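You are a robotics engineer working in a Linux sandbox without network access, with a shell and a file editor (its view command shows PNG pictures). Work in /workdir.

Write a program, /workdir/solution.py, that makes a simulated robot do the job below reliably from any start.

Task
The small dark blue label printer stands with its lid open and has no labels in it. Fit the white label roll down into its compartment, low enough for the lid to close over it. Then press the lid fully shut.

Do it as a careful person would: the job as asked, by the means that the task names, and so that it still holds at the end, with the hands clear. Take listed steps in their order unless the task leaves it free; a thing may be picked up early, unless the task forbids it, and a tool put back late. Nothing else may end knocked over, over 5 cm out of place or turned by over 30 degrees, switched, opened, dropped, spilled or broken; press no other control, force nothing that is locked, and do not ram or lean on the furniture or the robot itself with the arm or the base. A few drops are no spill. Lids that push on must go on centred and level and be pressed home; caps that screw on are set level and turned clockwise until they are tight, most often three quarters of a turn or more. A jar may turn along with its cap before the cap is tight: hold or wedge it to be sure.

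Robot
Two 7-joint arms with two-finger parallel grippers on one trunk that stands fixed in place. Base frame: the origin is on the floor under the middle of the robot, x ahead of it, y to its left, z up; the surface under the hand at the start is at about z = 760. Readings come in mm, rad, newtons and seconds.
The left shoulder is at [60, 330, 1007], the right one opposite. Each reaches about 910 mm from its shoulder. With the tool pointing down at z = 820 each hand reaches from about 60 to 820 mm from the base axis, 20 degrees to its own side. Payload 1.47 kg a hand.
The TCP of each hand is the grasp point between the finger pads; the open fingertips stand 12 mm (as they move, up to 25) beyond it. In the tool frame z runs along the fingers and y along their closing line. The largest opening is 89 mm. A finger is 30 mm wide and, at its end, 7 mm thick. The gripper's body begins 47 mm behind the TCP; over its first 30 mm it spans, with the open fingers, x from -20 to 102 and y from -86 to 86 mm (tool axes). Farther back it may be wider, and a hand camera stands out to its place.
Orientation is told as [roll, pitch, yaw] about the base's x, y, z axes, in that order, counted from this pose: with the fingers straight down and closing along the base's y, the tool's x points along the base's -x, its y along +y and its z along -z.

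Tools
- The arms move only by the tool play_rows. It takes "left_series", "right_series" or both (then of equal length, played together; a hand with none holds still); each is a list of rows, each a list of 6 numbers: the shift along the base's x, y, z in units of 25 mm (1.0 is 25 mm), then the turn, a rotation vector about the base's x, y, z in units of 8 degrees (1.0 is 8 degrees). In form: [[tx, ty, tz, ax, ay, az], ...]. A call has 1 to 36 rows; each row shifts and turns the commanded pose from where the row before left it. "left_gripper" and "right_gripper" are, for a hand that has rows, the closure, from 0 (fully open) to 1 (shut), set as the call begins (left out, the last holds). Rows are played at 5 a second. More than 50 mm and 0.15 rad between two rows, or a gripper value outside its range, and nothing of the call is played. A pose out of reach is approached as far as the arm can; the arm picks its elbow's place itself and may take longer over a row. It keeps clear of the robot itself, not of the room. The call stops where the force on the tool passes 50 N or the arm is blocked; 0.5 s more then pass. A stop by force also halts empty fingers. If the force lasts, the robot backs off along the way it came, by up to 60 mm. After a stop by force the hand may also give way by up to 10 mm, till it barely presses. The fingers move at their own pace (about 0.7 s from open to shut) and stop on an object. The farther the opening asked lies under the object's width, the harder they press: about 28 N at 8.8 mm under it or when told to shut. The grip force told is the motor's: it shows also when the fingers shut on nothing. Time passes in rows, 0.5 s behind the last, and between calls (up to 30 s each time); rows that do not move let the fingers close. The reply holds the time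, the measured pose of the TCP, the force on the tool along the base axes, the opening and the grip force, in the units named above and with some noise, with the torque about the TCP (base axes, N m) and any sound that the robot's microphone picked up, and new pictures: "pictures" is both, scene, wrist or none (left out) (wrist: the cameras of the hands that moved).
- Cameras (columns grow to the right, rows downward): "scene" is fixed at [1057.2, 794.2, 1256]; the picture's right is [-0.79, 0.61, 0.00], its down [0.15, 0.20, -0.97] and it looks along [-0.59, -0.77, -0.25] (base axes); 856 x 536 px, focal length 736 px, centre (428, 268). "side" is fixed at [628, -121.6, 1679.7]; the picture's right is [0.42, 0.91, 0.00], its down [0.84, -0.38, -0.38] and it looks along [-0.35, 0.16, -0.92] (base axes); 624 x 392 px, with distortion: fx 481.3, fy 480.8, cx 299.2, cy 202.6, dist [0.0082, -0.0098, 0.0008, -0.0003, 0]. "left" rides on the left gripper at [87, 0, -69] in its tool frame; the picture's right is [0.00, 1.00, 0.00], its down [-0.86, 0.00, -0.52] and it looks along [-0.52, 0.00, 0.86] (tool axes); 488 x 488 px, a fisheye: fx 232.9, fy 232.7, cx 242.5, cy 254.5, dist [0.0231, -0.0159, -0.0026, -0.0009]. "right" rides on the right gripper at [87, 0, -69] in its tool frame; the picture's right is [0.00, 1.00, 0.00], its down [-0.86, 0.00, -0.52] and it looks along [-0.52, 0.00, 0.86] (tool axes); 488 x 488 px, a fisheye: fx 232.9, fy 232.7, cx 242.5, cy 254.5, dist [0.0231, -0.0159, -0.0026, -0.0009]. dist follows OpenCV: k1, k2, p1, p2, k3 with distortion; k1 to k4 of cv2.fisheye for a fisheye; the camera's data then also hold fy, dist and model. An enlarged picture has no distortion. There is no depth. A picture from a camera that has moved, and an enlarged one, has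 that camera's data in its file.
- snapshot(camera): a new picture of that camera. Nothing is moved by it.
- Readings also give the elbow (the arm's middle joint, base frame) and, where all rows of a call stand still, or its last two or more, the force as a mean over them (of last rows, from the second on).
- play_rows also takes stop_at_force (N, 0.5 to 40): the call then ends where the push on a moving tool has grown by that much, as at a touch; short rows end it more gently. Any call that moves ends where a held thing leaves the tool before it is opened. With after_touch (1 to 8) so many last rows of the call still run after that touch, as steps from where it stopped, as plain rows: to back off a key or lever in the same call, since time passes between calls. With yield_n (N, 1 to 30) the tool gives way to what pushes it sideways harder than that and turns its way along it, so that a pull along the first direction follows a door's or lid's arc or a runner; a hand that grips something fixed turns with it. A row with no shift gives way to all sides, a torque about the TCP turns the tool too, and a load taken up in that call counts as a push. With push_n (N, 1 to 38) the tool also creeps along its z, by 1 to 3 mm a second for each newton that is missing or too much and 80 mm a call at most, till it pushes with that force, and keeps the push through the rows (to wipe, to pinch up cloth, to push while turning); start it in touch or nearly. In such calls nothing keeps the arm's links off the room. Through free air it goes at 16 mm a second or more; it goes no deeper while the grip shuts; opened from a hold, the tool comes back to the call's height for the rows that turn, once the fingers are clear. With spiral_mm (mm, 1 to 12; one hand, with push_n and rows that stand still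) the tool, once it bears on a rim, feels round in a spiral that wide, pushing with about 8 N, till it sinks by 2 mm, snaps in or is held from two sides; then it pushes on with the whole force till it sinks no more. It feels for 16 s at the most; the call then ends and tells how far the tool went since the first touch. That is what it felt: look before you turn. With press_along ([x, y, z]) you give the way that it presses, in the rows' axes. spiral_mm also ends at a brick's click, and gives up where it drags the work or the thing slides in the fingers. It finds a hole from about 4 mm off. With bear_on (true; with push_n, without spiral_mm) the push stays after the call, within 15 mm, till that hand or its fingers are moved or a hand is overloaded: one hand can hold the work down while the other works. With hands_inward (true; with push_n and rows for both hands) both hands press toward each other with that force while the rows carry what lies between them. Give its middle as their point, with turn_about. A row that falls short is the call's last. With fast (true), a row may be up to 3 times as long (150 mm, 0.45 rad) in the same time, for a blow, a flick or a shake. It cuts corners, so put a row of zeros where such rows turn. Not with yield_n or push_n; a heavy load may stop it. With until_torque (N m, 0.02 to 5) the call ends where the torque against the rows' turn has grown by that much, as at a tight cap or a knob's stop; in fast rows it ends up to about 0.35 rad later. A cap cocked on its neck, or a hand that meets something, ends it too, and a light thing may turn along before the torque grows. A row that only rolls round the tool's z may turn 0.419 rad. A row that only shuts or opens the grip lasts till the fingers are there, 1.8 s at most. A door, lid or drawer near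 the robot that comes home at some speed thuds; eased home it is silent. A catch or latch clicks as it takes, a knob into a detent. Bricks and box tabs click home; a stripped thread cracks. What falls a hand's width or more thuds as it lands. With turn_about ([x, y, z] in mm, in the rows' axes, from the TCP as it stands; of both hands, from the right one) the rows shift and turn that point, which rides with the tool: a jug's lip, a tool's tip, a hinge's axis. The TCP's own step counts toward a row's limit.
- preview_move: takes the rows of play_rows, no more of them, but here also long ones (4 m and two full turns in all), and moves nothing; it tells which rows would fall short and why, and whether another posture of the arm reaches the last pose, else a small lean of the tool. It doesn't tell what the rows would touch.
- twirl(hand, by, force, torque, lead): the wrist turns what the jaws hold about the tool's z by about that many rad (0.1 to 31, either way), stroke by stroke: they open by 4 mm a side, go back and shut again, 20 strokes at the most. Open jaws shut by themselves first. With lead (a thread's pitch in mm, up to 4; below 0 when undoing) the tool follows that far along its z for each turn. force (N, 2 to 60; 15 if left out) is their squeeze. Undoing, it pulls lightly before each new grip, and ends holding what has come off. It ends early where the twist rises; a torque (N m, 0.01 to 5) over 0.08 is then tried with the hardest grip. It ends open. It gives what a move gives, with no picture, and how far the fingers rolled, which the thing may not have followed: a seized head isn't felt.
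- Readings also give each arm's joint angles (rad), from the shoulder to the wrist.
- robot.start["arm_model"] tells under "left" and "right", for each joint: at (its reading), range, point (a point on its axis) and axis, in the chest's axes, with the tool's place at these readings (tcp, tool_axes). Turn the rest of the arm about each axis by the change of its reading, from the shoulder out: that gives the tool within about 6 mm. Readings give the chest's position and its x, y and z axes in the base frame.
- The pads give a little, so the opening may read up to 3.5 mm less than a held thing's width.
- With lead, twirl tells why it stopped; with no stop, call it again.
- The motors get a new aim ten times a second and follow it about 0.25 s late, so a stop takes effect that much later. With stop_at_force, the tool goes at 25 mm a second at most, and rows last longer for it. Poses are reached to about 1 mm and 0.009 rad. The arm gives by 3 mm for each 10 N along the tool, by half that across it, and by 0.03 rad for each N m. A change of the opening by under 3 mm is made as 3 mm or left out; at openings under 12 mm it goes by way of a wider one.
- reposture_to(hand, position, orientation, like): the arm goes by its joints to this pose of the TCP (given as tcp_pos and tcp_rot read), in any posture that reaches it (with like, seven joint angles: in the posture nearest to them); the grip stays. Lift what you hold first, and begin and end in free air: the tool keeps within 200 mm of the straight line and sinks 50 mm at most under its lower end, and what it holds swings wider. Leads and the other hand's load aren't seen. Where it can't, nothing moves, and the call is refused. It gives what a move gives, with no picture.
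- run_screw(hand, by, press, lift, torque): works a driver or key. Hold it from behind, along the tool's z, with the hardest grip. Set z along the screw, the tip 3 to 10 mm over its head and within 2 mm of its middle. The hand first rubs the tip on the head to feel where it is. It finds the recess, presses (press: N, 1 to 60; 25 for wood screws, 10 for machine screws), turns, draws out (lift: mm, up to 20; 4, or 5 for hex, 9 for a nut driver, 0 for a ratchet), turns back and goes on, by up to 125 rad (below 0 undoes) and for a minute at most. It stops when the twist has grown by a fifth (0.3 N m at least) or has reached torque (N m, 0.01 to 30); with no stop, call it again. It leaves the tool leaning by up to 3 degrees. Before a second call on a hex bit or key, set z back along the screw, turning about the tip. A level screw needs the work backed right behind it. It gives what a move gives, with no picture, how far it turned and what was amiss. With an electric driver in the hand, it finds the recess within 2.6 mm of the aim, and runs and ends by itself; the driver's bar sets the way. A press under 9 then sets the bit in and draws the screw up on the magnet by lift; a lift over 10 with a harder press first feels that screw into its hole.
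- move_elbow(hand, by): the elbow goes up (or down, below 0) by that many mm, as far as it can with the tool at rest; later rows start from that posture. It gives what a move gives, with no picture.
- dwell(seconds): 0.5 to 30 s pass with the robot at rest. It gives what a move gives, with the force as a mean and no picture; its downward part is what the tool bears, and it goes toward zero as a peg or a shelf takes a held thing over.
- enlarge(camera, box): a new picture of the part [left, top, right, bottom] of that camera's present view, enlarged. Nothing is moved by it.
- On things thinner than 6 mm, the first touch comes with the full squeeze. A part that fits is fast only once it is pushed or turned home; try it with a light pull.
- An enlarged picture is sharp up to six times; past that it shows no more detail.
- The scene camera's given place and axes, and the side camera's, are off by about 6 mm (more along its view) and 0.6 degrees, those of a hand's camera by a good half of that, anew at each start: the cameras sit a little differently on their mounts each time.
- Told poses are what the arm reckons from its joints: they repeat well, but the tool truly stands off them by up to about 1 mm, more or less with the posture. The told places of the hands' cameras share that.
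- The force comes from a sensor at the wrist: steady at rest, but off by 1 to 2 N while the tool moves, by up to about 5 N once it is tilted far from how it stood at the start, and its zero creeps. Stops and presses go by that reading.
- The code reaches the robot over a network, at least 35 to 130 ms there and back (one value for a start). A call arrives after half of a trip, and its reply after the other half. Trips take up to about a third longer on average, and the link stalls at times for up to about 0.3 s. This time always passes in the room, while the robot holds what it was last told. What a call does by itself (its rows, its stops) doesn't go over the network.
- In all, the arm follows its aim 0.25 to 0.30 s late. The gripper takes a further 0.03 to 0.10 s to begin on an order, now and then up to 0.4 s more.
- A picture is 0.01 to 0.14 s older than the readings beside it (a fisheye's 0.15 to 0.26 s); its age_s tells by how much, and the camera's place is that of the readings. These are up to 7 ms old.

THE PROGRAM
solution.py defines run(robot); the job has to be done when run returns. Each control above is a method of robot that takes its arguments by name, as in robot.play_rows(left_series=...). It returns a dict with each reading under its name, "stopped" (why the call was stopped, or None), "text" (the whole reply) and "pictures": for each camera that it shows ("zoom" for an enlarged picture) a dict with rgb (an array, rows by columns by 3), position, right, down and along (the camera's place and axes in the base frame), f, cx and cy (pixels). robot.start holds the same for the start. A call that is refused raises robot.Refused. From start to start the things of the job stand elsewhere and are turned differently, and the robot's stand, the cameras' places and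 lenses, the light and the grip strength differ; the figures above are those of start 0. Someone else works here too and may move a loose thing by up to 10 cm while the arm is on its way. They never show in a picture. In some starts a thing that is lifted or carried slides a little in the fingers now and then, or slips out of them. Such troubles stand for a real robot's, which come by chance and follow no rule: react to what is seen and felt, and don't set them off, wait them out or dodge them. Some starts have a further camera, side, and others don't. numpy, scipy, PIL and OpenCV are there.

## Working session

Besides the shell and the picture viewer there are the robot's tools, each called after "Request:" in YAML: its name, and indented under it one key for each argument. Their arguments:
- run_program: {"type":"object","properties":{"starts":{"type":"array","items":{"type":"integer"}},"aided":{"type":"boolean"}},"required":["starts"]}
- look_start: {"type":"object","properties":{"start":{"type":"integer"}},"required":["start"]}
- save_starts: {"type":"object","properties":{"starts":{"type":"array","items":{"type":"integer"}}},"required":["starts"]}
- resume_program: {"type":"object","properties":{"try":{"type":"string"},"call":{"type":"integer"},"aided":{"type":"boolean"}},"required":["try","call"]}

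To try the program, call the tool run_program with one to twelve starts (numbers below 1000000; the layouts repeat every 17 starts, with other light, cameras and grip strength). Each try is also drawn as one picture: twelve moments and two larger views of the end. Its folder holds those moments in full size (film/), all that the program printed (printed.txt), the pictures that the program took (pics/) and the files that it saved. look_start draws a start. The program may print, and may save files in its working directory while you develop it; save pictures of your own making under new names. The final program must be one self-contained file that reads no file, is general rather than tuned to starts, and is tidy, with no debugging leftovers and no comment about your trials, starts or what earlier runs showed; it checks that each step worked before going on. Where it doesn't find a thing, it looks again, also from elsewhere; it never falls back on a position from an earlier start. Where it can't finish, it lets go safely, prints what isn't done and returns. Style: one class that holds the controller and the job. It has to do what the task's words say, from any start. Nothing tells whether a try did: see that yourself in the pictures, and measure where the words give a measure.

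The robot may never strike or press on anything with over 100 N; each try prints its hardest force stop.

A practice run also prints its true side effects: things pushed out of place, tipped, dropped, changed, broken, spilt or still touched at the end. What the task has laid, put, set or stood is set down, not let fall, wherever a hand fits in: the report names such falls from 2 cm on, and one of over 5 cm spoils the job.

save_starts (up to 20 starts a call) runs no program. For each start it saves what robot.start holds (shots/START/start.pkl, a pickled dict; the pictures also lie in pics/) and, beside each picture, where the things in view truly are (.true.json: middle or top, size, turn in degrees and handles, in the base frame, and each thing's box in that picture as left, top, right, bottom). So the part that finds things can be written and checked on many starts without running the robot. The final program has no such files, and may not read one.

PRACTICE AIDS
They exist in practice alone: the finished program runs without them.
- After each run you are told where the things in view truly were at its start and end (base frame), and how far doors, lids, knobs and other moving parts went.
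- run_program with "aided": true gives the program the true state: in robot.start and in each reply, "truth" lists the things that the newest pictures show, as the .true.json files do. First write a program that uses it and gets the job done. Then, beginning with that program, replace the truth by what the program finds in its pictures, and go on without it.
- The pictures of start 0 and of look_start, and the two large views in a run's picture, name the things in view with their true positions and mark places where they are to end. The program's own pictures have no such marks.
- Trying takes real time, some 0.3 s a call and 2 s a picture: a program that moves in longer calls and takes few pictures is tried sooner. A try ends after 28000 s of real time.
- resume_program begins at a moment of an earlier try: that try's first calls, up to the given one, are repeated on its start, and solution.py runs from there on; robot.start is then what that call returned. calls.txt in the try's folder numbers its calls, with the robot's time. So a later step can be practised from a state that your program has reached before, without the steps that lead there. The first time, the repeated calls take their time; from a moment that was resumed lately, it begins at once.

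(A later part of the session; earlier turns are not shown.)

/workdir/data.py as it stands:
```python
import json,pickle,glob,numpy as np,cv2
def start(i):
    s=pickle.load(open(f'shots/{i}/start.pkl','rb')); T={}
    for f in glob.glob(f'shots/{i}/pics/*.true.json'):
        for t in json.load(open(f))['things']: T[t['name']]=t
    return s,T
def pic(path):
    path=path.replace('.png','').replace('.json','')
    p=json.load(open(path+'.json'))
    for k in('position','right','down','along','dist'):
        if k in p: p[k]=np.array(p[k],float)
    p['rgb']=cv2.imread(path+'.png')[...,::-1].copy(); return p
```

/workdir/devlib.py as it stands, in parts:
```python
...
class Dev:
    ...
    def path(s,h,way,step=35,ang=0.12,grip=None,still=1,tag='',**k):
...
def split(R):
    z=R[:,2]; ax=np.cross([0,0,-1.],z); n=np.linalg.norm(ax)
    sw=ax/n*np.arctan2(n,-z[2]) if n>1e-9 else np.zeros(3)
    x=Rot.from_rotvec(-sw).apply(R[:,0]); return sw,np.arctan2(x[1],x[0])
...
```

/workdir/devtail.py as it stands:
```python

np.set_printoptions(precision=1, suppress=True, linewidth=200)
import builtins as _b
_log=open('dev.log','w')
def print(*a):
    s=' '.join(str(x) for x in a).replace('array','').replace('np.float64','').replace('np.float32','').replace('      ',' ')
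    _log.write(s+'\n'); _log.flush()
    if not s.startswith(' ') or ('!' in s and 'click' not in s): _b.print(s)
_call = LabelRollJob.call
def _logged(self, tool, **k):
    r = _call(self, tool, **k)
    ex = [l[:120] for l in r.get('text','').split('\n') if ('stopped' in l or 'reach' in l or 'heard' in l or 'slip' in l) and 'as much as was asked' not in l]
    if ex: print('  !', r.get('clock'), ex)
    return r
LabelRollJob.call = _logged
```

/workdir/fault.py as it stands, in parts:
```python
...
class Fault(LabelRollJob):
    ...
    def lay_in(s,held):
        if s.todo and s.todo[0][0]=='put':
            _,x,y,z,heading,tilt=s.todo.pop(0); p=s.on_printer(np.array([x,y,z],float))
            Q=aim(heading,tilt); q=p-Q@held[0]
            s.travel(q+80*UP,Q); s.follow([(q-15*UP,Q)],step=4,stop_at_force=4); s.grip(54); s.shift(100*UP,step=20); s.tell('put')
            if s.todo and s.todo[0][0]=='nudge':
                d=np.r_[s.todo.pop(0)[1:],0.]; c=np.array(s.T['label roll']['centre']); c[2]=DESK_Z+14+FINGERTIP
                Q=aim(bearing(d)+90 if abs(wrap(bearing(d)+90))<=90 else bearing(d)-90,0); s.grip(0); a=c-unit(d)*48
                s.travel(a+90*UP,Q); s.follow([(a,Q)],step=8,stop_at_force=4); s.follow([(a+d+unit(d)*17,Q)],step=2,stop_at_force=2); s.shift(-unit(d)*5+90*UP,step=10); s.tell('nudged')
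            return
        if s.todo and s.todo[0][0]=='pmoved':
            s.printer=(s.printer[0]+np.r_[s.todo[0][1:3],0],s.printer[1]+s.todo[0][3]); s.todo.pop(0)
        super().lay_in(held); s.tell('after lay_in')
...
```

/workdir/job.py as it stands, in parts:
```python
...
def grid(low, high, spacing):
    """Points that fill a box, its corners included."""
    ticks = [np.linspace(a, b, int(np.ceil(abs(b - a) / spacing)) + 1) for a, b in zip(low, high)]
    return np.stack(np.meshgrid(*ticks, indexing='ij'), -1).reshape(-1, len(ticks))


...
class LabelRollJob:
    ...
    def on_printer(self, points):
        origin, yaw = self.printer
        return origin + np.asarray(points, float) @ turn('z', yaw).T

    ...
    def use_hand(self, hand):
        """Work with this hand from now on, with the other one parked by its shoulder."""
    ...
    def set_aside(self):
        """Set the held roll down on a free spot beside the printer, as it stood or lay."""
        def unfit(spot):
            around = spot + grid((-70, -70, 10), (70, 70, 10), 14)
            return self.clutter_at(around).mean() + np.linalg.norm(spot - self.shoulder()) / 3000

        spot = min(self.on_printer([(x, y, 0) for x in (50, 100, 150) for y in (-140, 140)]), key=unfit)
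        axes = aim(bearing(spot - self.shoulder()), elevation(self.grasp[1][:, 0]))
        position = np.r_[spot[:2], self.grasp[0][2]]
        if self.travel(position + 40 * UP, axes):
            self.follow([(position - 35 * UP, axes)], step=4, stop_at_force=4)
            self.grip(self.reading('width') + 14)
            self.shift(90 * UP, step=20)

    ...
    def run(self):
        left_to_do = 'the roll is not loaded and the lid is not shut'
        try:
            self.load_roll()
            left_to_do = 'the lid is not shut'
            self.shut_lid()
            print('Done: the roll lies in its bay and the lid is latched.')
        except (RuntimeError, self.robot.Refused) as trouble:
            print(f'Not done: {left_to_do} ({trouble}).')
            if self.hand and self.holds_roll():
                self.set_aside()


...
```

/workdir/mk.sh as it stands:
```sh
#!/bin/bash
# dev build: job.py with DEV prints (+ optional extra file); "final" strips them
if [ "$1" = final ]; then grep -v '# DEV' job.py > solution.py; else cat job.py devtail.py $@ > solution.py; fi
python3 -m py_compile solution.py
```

Request:
run_program:
  starts: [40101,51237,62390,73418,84555,95672,106789,217801,328934,439067,550123,661288]

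```text
start 40101: the program ran to its end; ended at 86 s after 37 calls; force stops 0; side effects: none; picture: runs/017_start40101/film.png
truly, at the start (base frame, mm): label roll middle [745.0, 73.0, 788.0], turned -107.0 degrees; label printer roll bay top [563.0, -80.0, 775.0], turned 90.0 degrees; label printer cover middle [477.0, -80.0, 887.0], turned to 105.0 degrees (shut 0.0, open 105.0); label printer plug middle [445.0, 60.0, 805.0], turned 90.0 degrees; card scanner plug middle [445.0, -260.0, 805.0], turned 90.0 degrees; label printer cord middle [481.0, 5.0, 768.0]; tablet dock middle [580.0, 300.0, 787.0], turned 90.0 degrees; tablet dock contact pins middle [560.0, 300.0, 774.0], slid to -0.0 (shut 0.0, open 3.0); tablet dock plug middle [445.0, 430.0, 805.0], turned 90.0 degrees
truly, at the end (base frame, mm): label roll middle [561.0, -78.0, 799.0], turned -3.0 degrees; label printer roll bay top [563.0, -80.0, 775.0], turned 90.0 degrees; label printer cover middle [562.0, -80.0, 842.0], turned to -0.0 degrees (shut 0.0, open 105.0); label printer print key middle [648.0, -65.0, 823.0], slid to -0.0 (shut 0.0, open 2.0); label printer middle [648.0, -80.0, 795.0], turned 90.0 degrees; label printer cord middle [481.0, 5.0, 768.0]; label printer plug middle [445.0, 60.0, 805.0], turned 90.0 degrees; card scanner cord middle [687.0, -252.0, 764.0]; card scanner plug middle [445.0, -260.0, 805.0], turned 90.0 degrees; card scanner middle [952.0, -140.0, 796.0], turned 90.0 degrees; card scanner scan key middle [978.0, -138.0, 823.0], slid to -0.0 (shut 0.0, open 2.0); copier plug middle [445.0, -430.0, 805.0], turned 90.0 degrees; expired licence middle [920.0, 100.0, 760.0], turned 85.0 degrees; tablet dock middle [580.0, 300.0,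 787.0], turned 90.0 degrees; tablet dock contact pins middle [560.0, 300.0, 774.0], slid to -0.0 (shut 0.0, open 3.0); copier cord middle [590.0, -473.0, 767.0]
truly, parts that move: label printer cover turns from 0 (shut) to 105 (open) degrees: 105 at the start, -0 to 105 on the way, -0 at the end; tablet dock contact pins slides from 0 (shut) to 3 (open) mm: -0 at the start, -0 to -0 on the way, -0 at the end; label printer print key slides from 0 (shut) to 2 (open) mm: -0 at the start, -0 to -0 on the way, -0 at the end; card scanner scan key slides from 0 (shut) to 2 (open) mm: -0 at the start, -0 to -0 on the way, -0 at the end
Done: the roll lies in its bay and the lid is latched.

start 51237: the program ran to its end; ended at 88 s after 37 calls; force stops 0; side effects: none; picture: runs/017_start51237/film.png
truly, at the start (base frame, mm): label roll middle [740.0, 101.0, 788.0], turned -128.0 degrees; label printer roll bay top [513.0, -30.0, 775.0], turned 90.0 degrees; label printer cover middle [427.0, -30.0, 887.0], turned to 105.0 degrees (shut 0.0, open 105.0); label printer plug middle [395.0, 110.0, 805.0], turned 90.0 degrees; label printer cord middle [431.0, 55.0, 768.0]; card scanner plug middle [395.0, -210.0, 805.0], turned 90.0 degrees; label printer print key middle [598.0, -15.0, 823.0], slid to -0.0 (shut 0.0, open 2.0); tablet dock middle [530.0, 350.0, 787.0], turned 90.0 degrees; label printer middle [598.0, -30.0, 795.0], turned 90.0 degrees; copier plug middle [395.0, -380.0, 805.0], turned 90.0 degrees; tablet dock plug middle [395.0, 480.0, 805.0], turned 90.0 degrees; tablet dock cord middle [438.0, 442.0, 767.0]
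truly, at the end (base frame, mm): label roll middle [509.0, -29.0, 799.0], turned -4.0 degrees; label printer roll bay top [513.0, -30.0, 775.0], turned 90.0 degrees; label printer cover middle [512.0, -30.0, 842.0], turned to -0.0 degrees (shut 0.0, open 105.0); label printer print key middle [599.0, -15.0, 823.0], slid to -0.0 (shut 0.0, open 2.0); label printer middle [598.0, -30.0, 795.0], turned 90.0 degrees; label printer cord middle [431.0, 55.0, 768.0]; card scanner cord middle [637.0, -202.0, 764.0]; label printer plug middle [395.0, 110.0, 805.0], turned 90.0 degrees; card scanner plug middle [395.0, -210.0, 805.0], turned 90.0 degrees; copier plug middle [395.0, -380.0, 805.0], turned 90.0 degrees; card scanner middle [903.0, -90.0, 796.0], turned 90.0 degrees; card scanner scan key middle [928.0, -88.0, 823.0], slid to -0.0 (shut 0.0, open 2.0); expired licence middle [870.0, 150.0, 760.0], turned 85.0 degrees; banded bundle of forms middle [150.0, -670.0, 992.0], turned 90.0 degrees; copier cord middle [540.0, -422.0, 767.0]; tablet dock middle [530.0, 350.0, 787.0], turned 90.0 degrees
truly, parts that move: label printer cover turns from 0 (shut) to 105 (open) degrees: 105 at the start, -0 to 105 on the way, -0 at the end; label printer print key slides from 0 (shut) to 2 (open) mm: -0 at the start, -0 to -0 on the way, -0 at the end; middle credenza top drawer slides from 0 (shut) to 503 (open) mm: 0 at the start, 0 to 0 on the way, 0 at the end; card scanner scan key slides from 0 (shut) to 2 (open) mm: -0 at the start, -0 to -0 on the way, -0 at the end
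Done: the roll lies in its bay and the lid is latched.

start 62390: the program ran to its end; ended at 89 s after 37 calls; force stops 0; side effects: none; picture: runs/017_start62390/film.png
truly, at the start (base frame, mm): label roll middle [561.0, 22.0, 788.0], turned -47.0 degrees; label printer roll bay top [513.0, -80.0, 775.0], turned 90.0 degrees; label printer cover middle [427.0, -80.0, 887.0], turned to 105.0 degrees (shut 0.0, open 105.0); label printer plug middle [395.0, 60.0, 805.0], turned 90.0 degrees; card scanner plug middle [395.0, -260.0, 805.0], turned 90.0 degrees; label printer cord middle [431.0, 5.0, 768.0]; label printer print key middle [598.0, -65.0, 823.0], slid to -0.0 (shut 0.0, open 2.0)
truly, at the end (base frame, mm): label roll middle [516.0, -78.0, 799.0], turned 177.0 degrees; label printer roll bay top [513.0, -80.0, 775.0], turned 90.0 degrees; label printer cover middle [512.0, -80.0, 842.0], turned to -0.0 degrees (shut 0.0, open 105.0); label printer print key middle [598.0, -65.0, 823.0], slid to -0.0 (shut 0.0, open 2.0); label printer middle [598.0, -80.0, 795.0], turned 90.0 degrees; label printer cord middle [431.0, 5.0, 768.0]; label printer plug middle [395.0, 60.0, 805.0], turned 90.0 degrees; card scanner cord middle [637.0, -252.0, 764.0]; card scanner plug middle [395.0, -260.0, 805.0], turned 90.0 degrees; copier plug middle [395.0, -430.0, 805.0], turned 90.0 degrees; card scanner middle [902.0, -140.0, 796.0], turned 90.0 degrees; card scanner scan key middle [928.0, -138.0, 823.0], slid to -0.0 (shut 0.0, open 2.0); expired licence middle [870.0, 100.0, 760.0], turned 85.0 degrees; tablet dock middle [530.0, 300.0, 787.0], turned 90.0 degrees; copier cord middle [540.0, -473.0, 767.0]; banded bundle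 of forms middle [150.0, -720.0, 992.0], turned 90.0 degrees
truly, parts that move: label printer cover turns from 0 (shut) to 105 (open) degrees: 105 at the start, -0 to 105 on the way, -0 at the end; label printer print key slides from 0 (shut) to 2 (open) mm: -0 at the start, -0 to -0 on the way, -0 at the end; card scanner scan key slides from 0 (shut) to 2 (open) mm: -0 at the start, -0 to -0 on the way, -0 at the end
Done: the roll lies in its bay and the lid is latched.

start 73418: the program ran to its end; ended at 91 s after 40 calls; force stops 0; side effects: none; picture: runs/017_start73418/film.png
truly, at the start (base frame, mm): label roll middle [794.0, 155.0, 788.0], turned -10.0 degrees; label printer roll bay top [563.0, -80.0, 775.0], turned 90.0 degrees; label printer cover middle [477.0, -80.0, 887.0], turned to 105.0 degrees (shut 0.0, open 105.0); card scanner plug middle [445.0, -260.0, 805.0], turned 90.0 degrees; copier plug middle [445.0, -430.0, 805.0], turned 90.0 degrees; label printer middle [648.0, -80.0, 795.0], turned 90.0 degrees; label printer print key middle [648.0, -65.0, 823.0], slid to -0.0 (shut 0.0, open 2.0); label printer plug middle [445.0, 60.0, 805.0], turned 90.0 degrees; card scanner cord middle [687.0, -252.0, 764.0]; label printer cord middle [481.0, 5.0, 768.0]; copier cord middle [590.0, -472.0, 767.0]
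truly, at the end (base frame, mm): label roll middle [556.0, -77.0, 799.0], turned 178.0 degrees; label printer roll bay top [563.0, -80.0, 775.0], turned 90.0 degrees; label printer cover middle [562.0, -80.0, 842.0], turned to -0.0 degrees (shut 0.0, open 105.0); label printer print key middle [649.0, -65.0, 823.0], slid to -0.0 (shut 0.0, open 2.0); label printer middle [648.0, -80.0, 795.0], turned 90.0 degrees; label printer cord middle [482.0, 5.0, 768.0]; label printer plug middle [445.0, 60.0, 805.0], turned 90.0 degrees; card scanner cord middle [687.0, -252.0, 764.0]; card scanner plug middle [445.0, -260.0, 805.0], turned 90.0 degrees; card scanner middle [953.0, -140.0, 796.0], turned 90.0 degrees; card scanner scan key middle [978.0, -138.0, 823.0], slid to -0.0 (shut 0.0, open 2.0); copier plug middle [445.0, -430.0, 805.0], turned 90.0 degrees; expired licence middle [920.0, 100.0, 760.0], turned 85.0 degrees; tablet dock middle [580.0, 300.0, 787.0], turned 90.0 degrees; tablet dock contact pins middle [560.0, 300.0, 774.0], slid to -0.0 (shut 0.0, open 3.0); copier cord middle [590.0, -472.0, 767.0]
truly, parts that move: label printer cover turns from 0 (shut) to 105 (open) degrees: 105 at the start, -0 to 105 on the way, -0 at the end; label printer print key slides from 0 (shut) to 2 (open) mm: -0 at the start, -0 to -0 on the way, -0 at the end; tablet dock contact pins slides from 0 (shut) to 3 (open) mm: -0 at the start, -0 to -0 on the way, -0 at the end; middle credenza top drawer slides from 0 (shut) to 503 (open) mm: 0 at the start, 0 to 0 on the way, 0 at the end; card scanner scan key slides from 0 (shut) to 2 (open) mm: -0 at the start, -0 to -0 on the way, -0 at the end; left credenza top drawer slides from 0 (shut) to 503 (open) mm: 0 at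 the start, 0 to 0 on the way, 0 at the end
Done: the roll lies in its bay and the lid is latched.

start 84555: the program ran to its end; ended at 88 s after 37 calls; force stops 0; side effects: none; picture: runs/017_start84555/film.png
truly, at the start (base frame, mm): label roll middle [602.0, 65.0, 788.0], turned -81.0 degrees; label printer roll bay top [513.0, -80.0, 775.0], turned 90.0 degrees; label printer cover middle [427.0, -80.0, 887.0], turned to 105.0 degrees (shut 0.0, open 105.0); label printer plug middle [395.0, 60.0, 805.0], turned 90.0 degrees; label printer cord middle [431.0, 5.0, 768.0]; card scanner plug middle [395.0, -260.0, 805.0], turned 90.0 degrees; tablet dock middle [530.0, 300.0, 787.0], turned 90.0 degrees; tablet dock plug middle [395.0, 430.0, 805.0], turned 90.0 degrees; tablet dock cord middle [438.0, 392.0, 767.0]; label printer print key middle [598.0, -65.0, 823.0], slid to -0.0 (shut 0.0, open 2.0); copier plug middle [395.0, -430.0, 805.0], turned 90.0 degrees; label printer middle [598.0, -80.0, 795.0], turned 90.0 degrees
truly, at the end (base frame, mm): label roll middle [506.0, -77.0, 799.0], turned -1.0 degrees; label printer roll bay top [513.0, -79.0, 775.0], turned 90.0 degrees; label printer cover middle [512.0, -79.0, 842.0], turned to -0.0 degrees (shut 0.0, open 105.0); label printer print key middle [598.0, -64.0, 823.0], slid to -0.0 (shut 0.0, open 2.0); label printer middle [598.0, -79.0, 795.0], turned 90.0 degrees; label printer cord middle [431.0, 5.0, 768.0]; label printer plug middle [395.0, 60.0, 805.0], turned 90.0 degrees; card scanner cord middle [637.0, -252.0, 764.0]; card scanner plug middle [395.0, -260.0, 805.0], turned 90.0 degrees; copier plug middle [395.0, -430.0, 805.0], turned 90.0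 degrees; card scanner middle [903.0, -140.0, 796.0], turned 90.0 degrees; card scanner scan key middle [928.0, -138.0, 823.0], slid to -0.0 (shut 0.0, open 2.0); expired licence middle [870.0, 100.0, 760.0], turned 85.0 degrees; tablet dock middle [530.0, 300.0, 787.0], turned 90.0 degrees; copier cord middle [540.0, -472.0, 767.0]; banded bundle of forms middle [150.0, -720.0, 992.0], turned 90.0 degrees
truly, parts that move: label printer cover turns from 0 (shut) to 105 (open) degrees: 105 at the start, -0 to 105 on the way, -0 at the end; label printer print key slides from 0 (shut) to 2 (open) mm: -0 at the start, -0 to -0 on the way, -0 at the end; card scanner scan key slides from 0 (shut) to 2 (open) mm: -0 at the start, -0 to -0 on the way, -0 at the end
Done: the roll lies in its bay and the lid is latched.

start 95672: the program ran to its end; ended at 90 s after 37 calls; force stops 0; side effects: none; picture: runs/017_start95672/film.png
truly, at the start (base frame, mm): label roll middle [695.0, 151.0, 788.0], turned 2.0 degrees; label printer roll bay top [513.0, -80.0, 775.0], turned 90.0 degrees; label printer cover middle [427.0, -80.0, 887.0], turned to 105.0 degrees (shut 0.0, open 105.0); mail time stamp middle [540.0, 650.0, 830.0], turned 90.0 degrees; mail time stamp plug middle [395.0, 730.0, 805.0], turned 90.0 degrees; mail time stamp cord middle [425.0, 704.0, 770.0]; card scanner plug middle [395.0, -260.0, 805.0], turned 90.0 degrees; tablet dock plug middle [395.0, 430.0, 805.0], turned 90.0 degrees; label printer plug middle [395.0, 60.0, 805.0], turned 90.0 degrees; label printer middle [598.0, -80.0, 795.0], turned 90.0 degrees; label printer print key middle [598.0, -65.0, 823.0], slid to -0.0 (shut 0.0, open 2.0); label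 printer cord middle [431.0, 5.0, 768.0]; tablet dock cord middle [438.0, 392.0, 767.0]; letter middle [750.0, 630.0, 762.0], turned 93.0 degrees; copier plug middle [395.0, -430.0, 805.0], turned 90.0 degrees
truly, at the end (base frame, mm): label roll middle [509.0, -80.0, 799.0], turned 176.0 degrees; label printer roll bay top [514.0, -80.0, 775.0], turned 90.0 degrees; label printer cover middle [513.0, -80.0, 842.0], turned to -0.0 degrees (shut 0.0, open 105.0); label printer print key middle [599.0, -65.0, 823.0], slid to -0.0 (shut 0.0, open 2.0); label printer middle [598.0, -80.0, 795.0], turned 90.0 degrees; label printer cord middle [432.0, 5.0, 768.0]; card scanner cord middle [637.0, -252.0, 764.0]; label printer plug middle [395.0, 60.0, 805.0], turned 90.0 degrees; card scanner plug middle [395.0, -260.0, 805.0], turned 90.0 degrees; copier plug middle [395.0, -430.0, 805.0], turned 90.0 degrees; card scanner middle [903.0, -140.0, 796.0], turned 90.0 degrees; card scanner scan key middle [928.0, -138.0, 823.0], slid to -0.0 (shut 0.0, open 2.0); expired licence middle [870.0, 100.0, 760.0], turned 85.0 degrees; tablet dock middle [530.0, 300.0, 787.0], turned 90.0 degrees; copier cord middle [540.0, -472.0, 767.0]; banded bundle of forms middle [150.0, -720.0, 992.0], turned 90.0 degrees
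truly, parts that move: label printer cover turns from 0 (shut) to 105 (open) degrees: 105 at the start, -0 to 105 on the way, -0 at the end; label printer print key slides from 0 (shut) to 2 (open) mm: -0 at the start, -0 to -0 on the way, -0 at the end; card scanner scan key slides from 0 (shut) to 2 (open) mm: -0 at the start, -0 to -0 on the way, -0 at the end
Done: the roll lies in its bay and the lid is latched.

start 106789: the program ran to its end; ended at 96 s after 41 calls; force stops 0; side effects: none; picture: runs/017_start106789/film.png
truly, at the start (base frame, mm): label roll middle [794.0, 155.0, 788.0], turned -10.0 degrees; label printer roll bay top [563.0, -80.0, 775.0], turned 90.0 degrees; label printer cover middle [477.0, -80.0, 887.0], turned to 105.0 degrees (shut 0.0, open 105.0); label printer plug middle [445.0, 60.0, 805.0], turned 90.0 degrees; card scanner plug middle [445.0, -260.0, 805.0], turned 90.0 degrees; label printer cord middle [481.0, 5.0, 768.0]; tablet dock middle [580.0, 300.0, 787.0], turned 90.0 degrees; tablet dock contact pins middle [560.0, 300.0, 774.0], slid to -0.0 (shut 0.0, open 3.0); tablet dock plug middle [445.0, 430.0, 805.0], turned 90.0 degrees; tablet dock cord middle [488.0, 392.0, 767.0]; copier plug middle [445.0, -430.0, 805.0], turned 90.0 degrees
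truly, at the end (base frame, mm): label roll middle [567.0, -77.0, 799.0], turned 177.0 degrees; label printer roll bay top [563.0, -80.0, 775.0], turned 90.0 degrees; label printer cover middle [562.0, -80.0, 842.0], turned to -0.0 degrees (shut 0.0, open 105.0); label printer print key middle [648.0, -65.0, 823.0], slid to -0.0 (shut 0.0, open 2.0); label printer middle [648.0, -80.0, 795.0], turned 90.0 degrees; card scanner cord middle [687.0, -252.0, 764.0]; label printer cord middle [481.0, 5.0, 768.0]; card scanner plug middle [445.0, -260.0, 805.0], turned 90.0 degrees; label printer plug middle [445.0, 60.0, 805.0], turned 90.0 degrees; copier plug middle [445.0, -430.0, 805.0], turned 90.0 degrees; card scanner middle [953.0, -140.0, 796.0], turned 90.0 degrees; card scanner scan key middle [978.0, -138.0, 823.0], slid to -0.0 (shut 0.0, open 2.0); tablet dock plug middle [445.0, 430.0, 805.0], turned 90.0 degrees; copier cord middle [590.0, -472.0, 767.0]; expired licence middle [920.0, 100.0, 760.0], turned 85.0 degrees; tablet dock cord middle [488.0, 392.0, 767.0]
truly, parts that move: label printer cover turns from 0 (shut) to 105 (open) degrees: 105 at the start, -0 to 105 on the way, -0 at the end; tablet dock contact pins slides from 0 (shut) to 3 (open) mm: -0 at the start, -0 to -0 on the way, -0 at the end; label printer print key slides from 0 (shut) to 2 (open) mm: -0 at the start, -0 to -0 on the way, -0 at the end; card scanner scan key slides from 0 (shut) to 2 (open) mm: -0 at the start, -0 to -0 on the way, -0 at the end
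Done: the roll lies in its bay and the lid is latched.

start 217801: the program ran to its end; ended at 84 s after 37 calls; force stops 0; side effects: none; picture: runs/017_start217801/film.png
truly, at the start (base frame, mm): label roll middle [602.0, 65.0, 788.0], turned -81.0 degrees; label printer roll bay top [513.0, -80.0, 775.0], turned 90.0 degrees; label printer cover middle [427.0, -80.0, 887.0], turned to 105.0 degrees (shut 0.0, open 105.0); card scanner plug middle [395.0, -260.0, 805.0], turned 90.0 degrees; label printer plug middle [395.0, 60.0, 805.0], turned 90.0 degrees; copier plug middle [395.0, -430.0, 805.0], turned 90.0 degrees; label printer cord middle [431.0, 5.0, 768.0]; label printer middle [597.0, -80.0, 795.0], turned 90.0 degrees; label printer print key middle [598.0, -65.0, 823.0], slid to -0.0 (shut 0.0, open 2.0)
truly, at the end (base frame, mm): label roll middle [507.0, -79.0, 799.0], turned -1.0 degrees; label printer roll bay top [513.0, -80.0, 775.0], turned 90.0 degrees; label printer cover middle [512.0, -80.0, 842.0], turned to -0.0 degrees (shut 0.0, open 105.0); label printer print key middle [598.0, -65.0, 823.0], slid to -0.0 (shut 0.0, open 2.0); label printer middle [598.0, -80.0, 795.0], turned 90.0 degrees; label printer cord middle [431.0, 5.0, 768.0]; card scanner cord middle [637.0, -252.0, 764.0]; label printer plug middle [395.0, 60.0, 805.0], turned 90.0 degrees; card scanner plug middle [395.0, -260.0, 805.0], turned 90.0 degrees; copier plug middle [395.0, -430.0, 805.0], turned 90.0 degrees; card scanner middle [902.0, -140.0, 796.0], turned 90.0 degrees; card scanner scan key middle [928.0, -138.0, 823.0], slid to -0.0 (shut 0.0, open 2.0); expired licence middle [870.0, 100.0, 760.0], turned 85.0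 degrees; tablet dock middle [530.0, 300.0, 787.0], turned 90.0 degrees; tablet dock contact pins middle [510.0, 300.0, 774.0], slid to -0.0 (shut 0.0, open 3.0); copier cord middle [540.0, -473.0, 767.0]
truly, parts that move: label printer cover turns from 0 (shut) to 105 (open) degrees: 105 at the start, -0 to 105 on the way, -0 at the end; label printer print key slides from 0 (shut) to 2 (open) mm: -0 at the start, -0 to -0 on the way, -0 at the end; tablet dock contact pins slides from 0 (shut) to 3 (open) mm: -0 at the start, -0 to -0 on the way, -0 at the end; card scanner scan key slides from 0 (shut) to 2 (open) mm: -0 at the start, -0 to -0 on the way, -0 at the end
Done: the roll lies in its bay and the lid is latched.

start 328934: the program ran to its end; ended at 85 s after 37 calls; force stops 0; side effects: none; picture: runs/017_start328934/film.png
truly, at the start (base frame, mm): label roll middle [581.0, 173.0, 788.0], turned 93.0 degrees; label printer roll bay top [513.0, -30.0, 775.0], turned 90.0 degrees; label printer cover middle [427.0, -30.0, 887.0], turned to 105.0 degrees (shut 0.0, open 105.0); label printer plug middle [395.0, 110.0, 805.0], turned 90.0 degrees; tablet dock middle [530.0, 350.0, 787.0], turned 90.0 degrees; label printer cord middle [431.0, 55.0, 768.0]; card scanner plug middle [395.0, -210.0, 805.0], turned 90.0 degrees; tablet dock plug middle [395.0, 480.0, 805.0], turned 90.0 degrees; tablet dock cord middle [438.0, 442.0, 767.0]; label printer print key middle [598.0, -15.0, 823.0], slid to -0.0 (shut 0.0, open 2.0); label printer middle [598.0, -30.0, 795.0], turned 90.0 degrees; copier plug middle [395.0, -380.0, 805.0], turned 90.0 degrees
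truly, at the end (base frame, mm): label roll middle [508.0, -27.0, 799.0], turned 176.0 degrees; label printer roll bay top [513.0, -30.0, 775.0], turned 90.0 degrees; label printer cover middle [512.0, -30.0, 842.0], turned to -0.0 degrees (shut 0.0, open 105.0); label printer print key middle [598.0, -15.0, 823.0], slid to -0.0 (shut 0.0, open 2.0); label printer middle [598.0, -30.0, 795.0], turned 90.0 degrees; label printer cord middle [431.0, 55.0, 768.0]; card scanner cord middle [637.0, -202.0, 764.0]; label printer plug middle [395.0, 110.0, 805.0], turned 90.0 degrees; card scanner plug middle [395.0, -210.0, 805.0], turned 90.0 degrees; copier plug middle [395.0, -380.0, 805.0], turned 90.0 degrees; card scanner middle [903.0, -90.0, 796.0], turned 90.0 degrees; card scanner scan key middle [928.0, -88.0, 823.0], slid to -0.0 (shut 0.0, open 2.0); expired licence middle [870.0, 150.0, 760.0], turned 85.0 degrees; banded bundle of forms middle [150.0, -670.0, 992.0], turned 90.0 degrees; copier cord middle [540.0, -422.0, 767.0]; tablet dock middle [530.0, 350.0, 787.0], turned 90.0 degrees
truly, parts that move: label printer cover turns from 0 (shut) to 105 (open) degrees: 105 at the start, -0 to 105 on the way, -0 at the end; label printer print key slides from 0 (shut) to 2 (open) mm: -0 at the start, -0 to -0 on the way, -0 at the end; card scanner scan key slides from 0 (shut) to 2 (open) mm: -0 at the start, -0 to -0 on the way, -0 at the end
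Done: the roll lies in its bay and the lid is latched.

start 439067: the program ran to its end; ended at 86 s after 37 calls; force stops 0; side effects: none; picture: runs/017_start439067/film.png
truly, at the start (base frame, mm): label roll middle [607.0, 152.0, 788.0], turned -163.0 degrees; label printer roll bay top [563.0, -30.0, 775.0], turned 90.0 degrees; label printer cover middle [477.0, -30.0, 887.0], turned to 105.0 degrees (shut 0.0, open 105.0); card scanner plug middle [445.0, -210.0, 805.0], turned 90.0 degrees; label printer plug middle [445.0, 110.0, 805.0], turned 90.0 degrees; label printer cord middle [481.0, 55.0, 768.0]; copier plug middle [445.0, -380.0, 805.0], turned 90.0 degrees; label printer middle [648.0, -30.0, 795.0], turned 90.0 degrees; label printer print key middle [648.0, -15.0, 823.0], slid to -0.0 (shut 0.0, open 2.0); tablet dock middle [580.0, 350.0, 787.0], turned 90.0 degrees
truly, at the end (base frame, mm): label roll middle [557.0, -26.0, 799.0], turned -6.0 degrees; label printer roll bay top [564.0, -30.0, 775.0], turned 90.0 degrees; label printer cover middle [563.0, -30.0, 842.0], turned to -0.0 degrees (shut 0.0, open 105.0); label printer print key middle [649.0, -15.0, 823.0], slid to -0.0 (shut 0.0, open 2.0); label printer middle [648.0, -30.0, 795.0], turned 90.0 degrees; label printer cord middle [482.0, 55.0, 768.0]; label printer plug middle [445.0, 110.0, 805.0], turned 90.0 degrees; card scanner cord middle [687.0, -202.0, 764.0]; card scanner plug middle [445.0, -210.0, 805.0], turned 90.0 degrees; copier plug middle [445.0, -380.0, 805.0], turned 90.0 degrees; card scanner middle [953.0, -90.0, 796.0], turned 90.0 degrees; banded bundle of forms middle [200.0, -670.0, 992.0], turned 90.0 degrees;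 card scanner scan key middle [978.0, -88.0, 823.0], slid to -0.0 (shut 0.0, open 2.0); expired licence middle [920.0, 150.0, 760.0], turned 85.0 degrees; tablet dock middle [580.0, 350.0, 787.0], turned 90.0 degrees; tablet dock contact pins middle [560.0, 350.0, 774.0], slid to -0.0 (shut 0.0, open 3.0)
truly, parts that move: label printer cover turns from 0 (shut) to 105 (open) degrees: 105 at the start, -0 to 105 on the way, -0 at the end; label printer print key slides from 0 (shut) to 2 (open) mm: -0 at the start, -0 to -0 on the way, -0 at the end; tablet dock contact pins slides from 0 (shut) to 3 (open) mm: -0 at the start, -0 to -0 on the way, -0 at the end; card scanner scan key slides from 0 (shut) to 2 (open) mm: -0 at the start, -0 to -0 on the way, -0 at the end
Done: the roll lies in its bay and the lid is latched.

start 550123: the program ran to its end; ended at 92 s after 38 calls; force stops 0; side effects: none; picture: runs/017_start550123/film.png
truly, at the start (base frame, mm): label roll middle [685.0, 253.0, 788.0], turned 94.0 degrees; label printer roll bay top [563.0, -130.0, 775.0], turned 90.0 degrees; label printer cover middle [477.0, -130.0, 887.0], turned to 105.0 degrees (shut 0.0, open 105.0); card scanner plug middle [445.0, -310.0, 805.0], turned 90.0 degrees; mail time stamp middle [590.0, 600.0, 830.0], turned 90.0 degrees; mail time stamp plug middle [445.0, 680.0, 805.0], turned 90.0 degrees; label printer middle [648.0, -130.0, 795.0], turned 90.0 degrees; label printer plug middle [445.0, 10.0, 805.0], turned 90.0 degrees; mail time stamp cord middle [475.0, 654.0, 770.0]; copier plug middle [445.0, -480.0, 805.0], turned 90.0 degrees; label printer print key middle [648.0, -115.0, 823.0], slid to -0.0 (shut 0.0, open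 2.0); label printer cord middle [481.0, -45.0, 768.0]; tablet dock plug middle [445.0, 380.0, 805.0], turned 90.0 degrees; card scanner cord middle [687.0, -302.0, 764.0]
truly, at the end (base frame, mm): label roll middle [559.0, -128.0, 799.0], turned 178.0 degrees; label printer roll bay top [563.0, -130.0, 775.0], turned 90.0 degrees; label printer cover middle [562.0, -130.0, 842.0], turned to -0.0 degrees (shut 0.0, open 105.0); label printer print key middle [649.0, -115.0, 823.0], slid to -0.0 (shut 0.0, open 2.0); label printer middle [648.0, -130.0, 795.0], turned 90.0 degrees; card scanner cord middle [687.0, -302.0, 764.0]; label printer cord middle [481.0, -45.0, 768.0]; card scanner plug middle [445.0, -310.0, 805.0], turned 90.0 degrees; label printer plug middle [445.0, 10.0, 805.0], turned 90.0 degrees; copier plug middle [445.0, -480.0, 805.0], turned 90.0 degrees; card scanner middle [953.0, -190.0, 796.0], turned 90.0 degrees; tablet dock plug middle [445.0, 380.0, 805.0], turned 90.0 degrees; card scanner scan key middle [978.0, -188.0, 823.0], slid to -0.0 (shut 0.0, open 2.0); copier cord middle [590.0, -522.0, 767.0]; expired licence middle [920.0, 50.0, 760.0], turned 85.0 degrees; tablet dock cord middle [488.0, 342.0, 767.0]
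truly, parts that move: label printer cover turns from 0 (shut) to 105 (open) degrees: 105 at the start, -0 to 105 on the way, -0 at the end; label printer print key slides from 0 (shut) to 2 (open) mm: -0 at the start, -0 to -0 on the way, -0 at the end; card scanner scan key slides from 0 (shut) to 2 (open) mm: -0 at the start, -0 to -0 on the way, -0 at the end
Done: the roll lies in its bay and the lid is latched.

start 661288: the program ran to its end; ended at 88 s after 37 calls; force stops 0; side effects: none; picture: runs/017_start661288/film.png
truly, at the start (base frame, mm): label roll middle [512.0, 128.0, 788.0], turned -23.0 degrees; label printer roll bay top [513.0, -80.0, 775.0], turned 90.0 degrees; label printer cover middle [427.0, -80.0, 887.0], turned to 105.0 degrees (shut 0.0, open 105.0); label printer plug middle [395.0, 60.0, 805.0], turned 90.0 degrees; card scanner plug middle [395.0, -260.0, 805.0], turned 90.0 degrees; label printer cord middle [431.0, 5.0, 768.0]; tablet dock middle [530.0, 300.0, 787.0], turned 90.0 degrees; tablet dock plug middle [395.0, 430.0, 805.0], turned 90.0 degrees; label printer print key middle [598.0, -65.0, 823.0], slid to -0.0 (shut 0.0, open 2.0); label printer middle [598.0, -80.0, 795.0], turned 90.0 degrees; tablet dock cord middle [438.0, 392.0, 767.0]; copier plug middle [395.0, -430.0, 805.0], turned 90.0 degrees
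truly, at the end (base frame, mm): label roll middle [509.0, -78.0, 799.0], turned -4.0 degrees; label printer roll bay top [514.0, -80.0, 775.0], turned 90.0 degrees; label printer cover middle [513.0, -80.0, 842.0], turned to -0.0 degrees (shut 0.0, open 105.0); label printer print key middle [599.0, -65.0, 823.0], slid to -0.0 (shut 0.0, open 2.0); label printer middle [598.0, -80.0, 795.0], turned 90.0 degrees; label printer cord middle [432.0, 5.0, 768.0]; label printer plug middle [395.0, 60.0, 805.0], turned 90.0 degrees; card scanner cord middle [637.0, -252.0, 764.0]; card scanner plug middle [395.0, -260.0, 805.0], turned 90.0 degrees; copier plug middle [395.0, -430.0, 805.0], turned 90.0 degrees; card scanner middle [903.0, -140.0, 796.0], turned 90.0 degrees; card scanner scan key middle [928.0, -138.0, 823.0], slid to -0.0 (shut 0.0, open 2.0); expired licence middle [870.0, 100.0, 760.0], turned 85.0 degrees; tablet dock middle [530.0, 300.0, 787.0], turned 90.0 degrees; copier cord middle [540.0, -472.0, 767.0]; banded bundle of forms middle [150.0, -720.0, 992.0], turned 90.0 degrees
truly, parts that move: label printer cover turns from 0 (shut) to 105 (open) degrees: 105 at the start, -0 to 105 on the way, -0 at the end; label printer print key slides from 0 (shut) to 2 (open) mm: -0 at the start, -0 to -0 on the way, -0 at the end; tablet dock contact pins slides from 0 (shut) to 3 (open) mm: -0 at the start, -0 to -0 on the way, -0 at the end; card scanner scan key slides from 0 (shut) to 2 (open) mm: -0 at the start, -0 to -0 on the way, -0 at the end
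Done: the roll lies in its bay and the lid is latched.
```

```bash
cd /workdir && for d in runs/017_*; do echo "${d#runs/017_}: $(grep -E 'held|contact|lid |lamp' $d/dev.log | sed -E 's/ +/ /g; s/\] \[[^]]*\] /] /; s/True/T/; s/False/F/' | sed -E 's/(contact \[[^]]*\]).*/\1/' | tr '\n' ';' | cut -c1-260)"; done; for s in 73418 106789; do cut -c1-150 runs/017_start$s/dev.log; done
```

```text
start106789:  held [-3.5 -0.2 22.8] 0.21 T; held [-0.9 -1.5 33.3] 0.47 T; held [-1.7 -1.3 34. ] 0.42 T; contact [-0.9 -0. -6. ]; lid touch [0.6 0.7 2. ] F; lid push [ 2.4 1.2 -3.4] T; lamp 69;Done: the roll lies in its bay and the lid is latched.;
start217801:  held [-7.6 0.3 24.3] 0.24 T; held [-5.5 -1. 28.8] 0.55 T; contact [-2. -0.4 -5.4]; lid touch [1.9 0.3 6.3] F; lid push [ 3.6 -1. 1. ] T; lamp 89;Done: the roll lies in its bay and the lid is latched.;
start328934:  held [-6.4 -0.1 24.1] 0.17 T; held [-0.9 1. 29.8] 0.51 T; contact [-0.8 -0.6 -4.2]; lid touch [1.5 0.5 2.5] T; lid push [ 2.6 -0.4 1.4] F; lamp 63;Done: the roll lies in its bay and the lid is latched.;
start40101:  held [-7.1 0. 24.8] 0.19 T; held [-6.8 -0.9 27.8] 0.52 T; contact [-1.7 -0.7 -4.6]; lid touch [ 0.3 -0.9 5.3] F; lid push [ 2.2 -1.3 0. ] T; lamp 69;Done: the roll lies in its bay and the lid is latched.;
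start439067:  held [-5.5 -0.4 24. ] 0.2 T; held [-4.5 0.6 24.3] 0.39 T; contact [-0.6 -0.6 -4.1]; lid touch [-0. -0. 4.7] F; lid push [ 1.7 -0.6 -0.5] T; lamp 108;Done: the roll lies in its bay and the lid is latched.;
start51237:  held [-4.5 0.8 24. ] 0.18 T; held [-5.9 1.2 23.7] 0.5 T; contact [-1. -0.2 -1. ]; lid touch [ 1.3 0.1 -2.1] T; lid push [ 4.1 -1.3 -3.9] F; lamp 57;Done: the roll lies in its bay and the lid is latched.;
start550123:  held [-5.7 -0. 23.5] 0.18 T; held [-1.7 -1.7 27.5] 0.48 T; contact [-0.3 -0.5 -5.2]; lid touch [ 0.9 1. -1.6] T; lid push [ 3.1 1.4 -3. ] F; lamp 105;Done: the roll lies in its bay and the lid is latched.;
start62390:  held [-3. 0.2 22.9] 0.21 T; held [-2.4 -5. 27.6] 0.44 T; contact [-1.1 -0. -6. ]; lid touch [ 0.9 1.3 -4.5] T; lid push [ 2.4 -0.5 -6.1] F; lamp 98;Done: the roll lies in its bay and the lid is latched.;
start661288:  held [-9.8 0.1 25.8] 0.18 T; held [-5.8 -3.7 31.4] 0.5 T; contact [-1. -0.5 -6.1]; lid touch [ 0.3 -1. 3.8] T; lid push [ 1.8 -1.9 2.4] F; lamp 99;Done: the roll lies in its bay and the lid is latched.;
start73418:  held [-7.4 -0.2 24.7] 0.18 T; held [-0.8 -3.5 32.8] 0.53 T; held [-2.4 -3.1 31.5] 0.61 T; contact [ 0. -0.7 -2.2]; lid touch [1.1 0.2 4.4] T; lid push [ 3.2 -0.7 3. ] F; lamp 114;Done: the roll lies in its bay and the lid is latched.;
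start84555:  held [-4.5 0.2 21.7] 0.22 T; held [-4.4 2.8 22. ] 0.4 T; contact [-1.5 -1.2 -1. ]; lid touch [ 1. -0.4 -3.5] T; lid push [ 2.7 -1.8 -5.2] F; lamp 89;Done: the roll lies in its bay and the lid is latched.;
start95672:  held [-5.2 2.5 24.5] 0.25 T; held [-6.1 -2.4 26.7] 0.44 T; contact [-1.2 -0.5 -3.5]; lid touch [ 1.5 0.4 -0.6] T; lid push [ 3.3 -0.9 -2. ] F; lamp 99;Done: the roll lies in its bay and the lid is latched.;
 fit_printer [562.8 -77.5 750.4] -0.2 [(0.93), (1.0)]
 bay 0 0 
 confirm [804. 149. 788.] 0.7 [795.4 158.7 782.4] [-0. -0.  1.]
 grasp cost 0.0 left [783. 162. 803.] -15 45 75.4
 near [795.4 158.7 782.4] [(([796.5, 158.2, 781.5]), ([-0.,  0.,  1.]))]
 held [-7.4 -0.2 24.7] [ 0.7 -0.  -0.7] 0.18 True
 held [-0.8 -3.5 32.8] [ 0.6 -0.  -0.8] 0.53 True
 fit_printer [559.6 -84.1 755.4] -0.1 [(0.74), (0.71)]
 held [-2.4 -3.1 31.5] [ 0.7 -0.  -0.7] 0.61 True
 fit_printer [559.8 -84.4 755.5] -0.0 [(0.74), (0.78)]
 contact [ 0.  -0.7 -2.2] [0.3, -1.0, 0.9]
 fit_printer [563.2 -77.3 750.2] -0.3 [(0.79), (0.97)]
 bay 547 41 [-5.6  7.2 70. ]
  ! 80.7 ['heard: click']
 lid touch [1.1 0.2 4.4] True
 lid push [ 3.2 -0.7  3. ] False
 lamp 114
Done: the roll lies in its bay and the lid is latched.
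 fit_printer [561.4 -83.  763. ] -0.4 [(0.91), (0.96)]
 bay 0 0 
 confirm [793. 150. 788.] 0.4 [794.3 153.9 789.3] [-0.  0.  1.]
 grasp cost 0.0 left [782. 157. 810.] -15 45 75.4
 near [794.3 153.9 789.3] [(([794.1, 154.4, 789.2]), ([-0.,  0.,  1.]))]
 held [-3.5 -0.2 22.8] [ 0.7 -0.  -0.7] 0.21 True
 held [-0.9 -1.5 33.3] [ 0.5 -0.  -0.9] 0.47 True
 fit_printer [562.9 -75.3 759.6] -0.1 [(0.77), (0.79)]
 held [-1.7 -1.3 34. ] [ 0.5 -0.  -0.8] 0.42 True
 fit_printer [563.1 -75.4 759.3] -0.1 [(0.77), (0.81)]
 contact [-0.9 -0.  -6. ] [0.2, -0.2, 0.0]
 fit_printer [561.5 -82.9 762.8] -0.4 [(0.79), (0.97)]
 bay 566 40 [ 3.2  8.4 70. ]
 lid touch [0.6 0.7 2. ] False
  ! 87.8 ['heard: click']
 lid push [ 2.4  1.2 -3.4] True
 lamp 69
Done: the roll lies in its bay and the lid is latched.
```

```bash
cd /workdir && cat > tmp/t6.py <<'EOF'
import sys,glob,re; sys.path.insert(0,'.')
import numpy as np
from data import *
for d in sorted(glob.glob('runs/%s_*'%sys.argv[1])):
    L=int(d.split('start')[1])%17; t=np.array(start(L)[1]['label roll']['centre'])
    log=open(d+'/dev.log').read()
    g=re.findall(r'grasp cost.*\n near \[(.*?)\]',log)
    print(d[9:],[ (np.array(x.split(),float)-t).round().tolist() for x in g], 'thud' in log, end=' | ')
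EOF
python3 tmp/t6.py 017; cat runs/017_start106789/calls.txt | cut -c1-140 | head -40
```

```text
start106789 [[0.0, -1.0, 1.0]] False | start217801 [[-1.0, -1.0, -4.0]] False | start328934 [[2.0, -1.0, -4.0]] False | start40101 [[-4.0, -0.0, -2.0]] False | start439067 [[-2.0, 2.0, 0.0]] False | start51237 [[5.0, -0.0, 0.0]] False | start550123 [[0.0, 1.0, 1.0]] False | start62390 [[-2.0, 5.0, 8.0]] False | start661288 [[-1.0, -0.0, -3.0]] False | start73418 [[1.0, 4.0, -6.0]] False | start84555 [[2.0, -1.0, 4.0]] False | start95672 [[2.0, 3.0, -2.0]] False | 1 4.7 s play_rows
2 10.4 s play_rows
3 11.5 s dwell
4 11.6 s snapshot
5 18.0 s play_rows
6 19.1 s dwell
7 19.2 s snapshot
8 21.6 s play_rows
9 23.0 s play_rows
10 24.1 s dwell
11 24.2 s snapshot
12 25.6 s play_rows
13 29.3 s play_rows
14 30.4 s dwell
15 30.5 s snapshot
16 32.4 s play_rows
17 38.1 s play_rows
18 39.2 s dwell
19 39.3 s snapshot
20 40.9 s play_rows
21 42.0 s dwell
22 42.1 s snapshot
23 43.3 s play_rows
24 49.8 s play_rows
25 51.3 s play_rows
26 53.3 s play_rows
27 58.8 s play_rows
28 59.9 s dwell
29 60.0 s snapshot
30 66.1 s play_rows
31 67.9 s play_rows
32 71.0 s play_rows
33 79.7 s play_rows
34 82.4 s play_rows
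35 85.6 s play_rows
36 87.8 s play_rows
37 89.3 s play_rows
38 93.2 s play_rows
39 95.0 s play_rows
40 96.1 s dwell
```

```bash
cd /workdir && python3 - <<'EOF'
s=open('job.py').read()
def rep(a,b):
    global s
    assert s.count(a)==1,a
    s=s.replace(a,b)
rep('''        spot = min(self.on_printer([(x, y, 0) for x in (50, 100, 150) for y in (-140, 140)]), key=unfit)
''','''        spot = self.grasp[0]
        if self.printer:
            spot = min(self.on_printer(grid((50, -140, 0), (150, 140, 0), 50, ) ), key=unfit)
'''.replace("grid((50, -140, 0), (150, 140, 0), 50, ) ","[(x, y, 0) for x in (50, 100, 150) for y in (-140, 140)]").replace("            spot = min(self.on_printer([(x, y, 0) for x in (50, 100, 150) for y in (-140, 140)]), key=unfit)","            beside = [(x, y, 0) for x in (50, 100, 150) for y in (-140, 140)]\n            spot = min(self.on_printer(beside), key=unfit)"))
rep("except (RuntimeError, self.robot.Refused) as trouble:","except (RuntimeError, ValueError, self.robot.Refused) as trouble:")
open('job.py','w').write(s)
s=open('fault.py').read()
rep("""            return
        if s.todo and s.todo[0][0]=='pmoved':""","""            if s.todo and s.todo[0][0]=='right': s.todo.pop(0); s.use_hand('right')
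            return
        if s.todo and s.todo[0][0]=='pmoved':""")
open('fault.py','w').write(s)
EOF
grep -n -A16 'def set_aside' job.py
cat > tmp/scen.py <<'EOF'
SCEN={7:[('put',60,-110,29,-45,45),('right',)],
      0:[('put',150,-105,29,-40,45),('right',)],
      6:[('put',80,-300,29,-55,45),('right',)],
      3:[('slip',.6)]}
EOF
./mk.sh fault.py tmp/scen.py
```

```text
699:    def set_aside(self):
700-        """Set the held roll down on a free spot beside the printer, as it stood or lay."""
701-        def unfit(spot):
702-            around = spot + grid((-70, -70, 10), (70, 70, 10), 14)
703-            return self.clutter_at(around).mean() + np.linalg.norm(spot - self.shoulder()) / 3000
704-
705-        spot = self.grasp[0]
706-        if self.printer:
707-            beside = [(x, y, 0) for x in (50, 100, 150) for y in (-140, 140)]
708-            spot = min(self.on_printer(beside), key=unfit)
709-        axes = aim(bearing(spot - self.shoulder()), elevation(self.grasp[1][:, 0]))
710-        position = np.r_[spot[:2], self.grasp[0][2]]
711-        if self.travel(position + 40 * UP, axes):
712-            self.follow([(position - 35 * UP, axes)], step=4, stop_at_force=4)
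713-            self.grip(self.reading('width') + 14)
714-            self.shift(90 * UP, step=20)
715-
```

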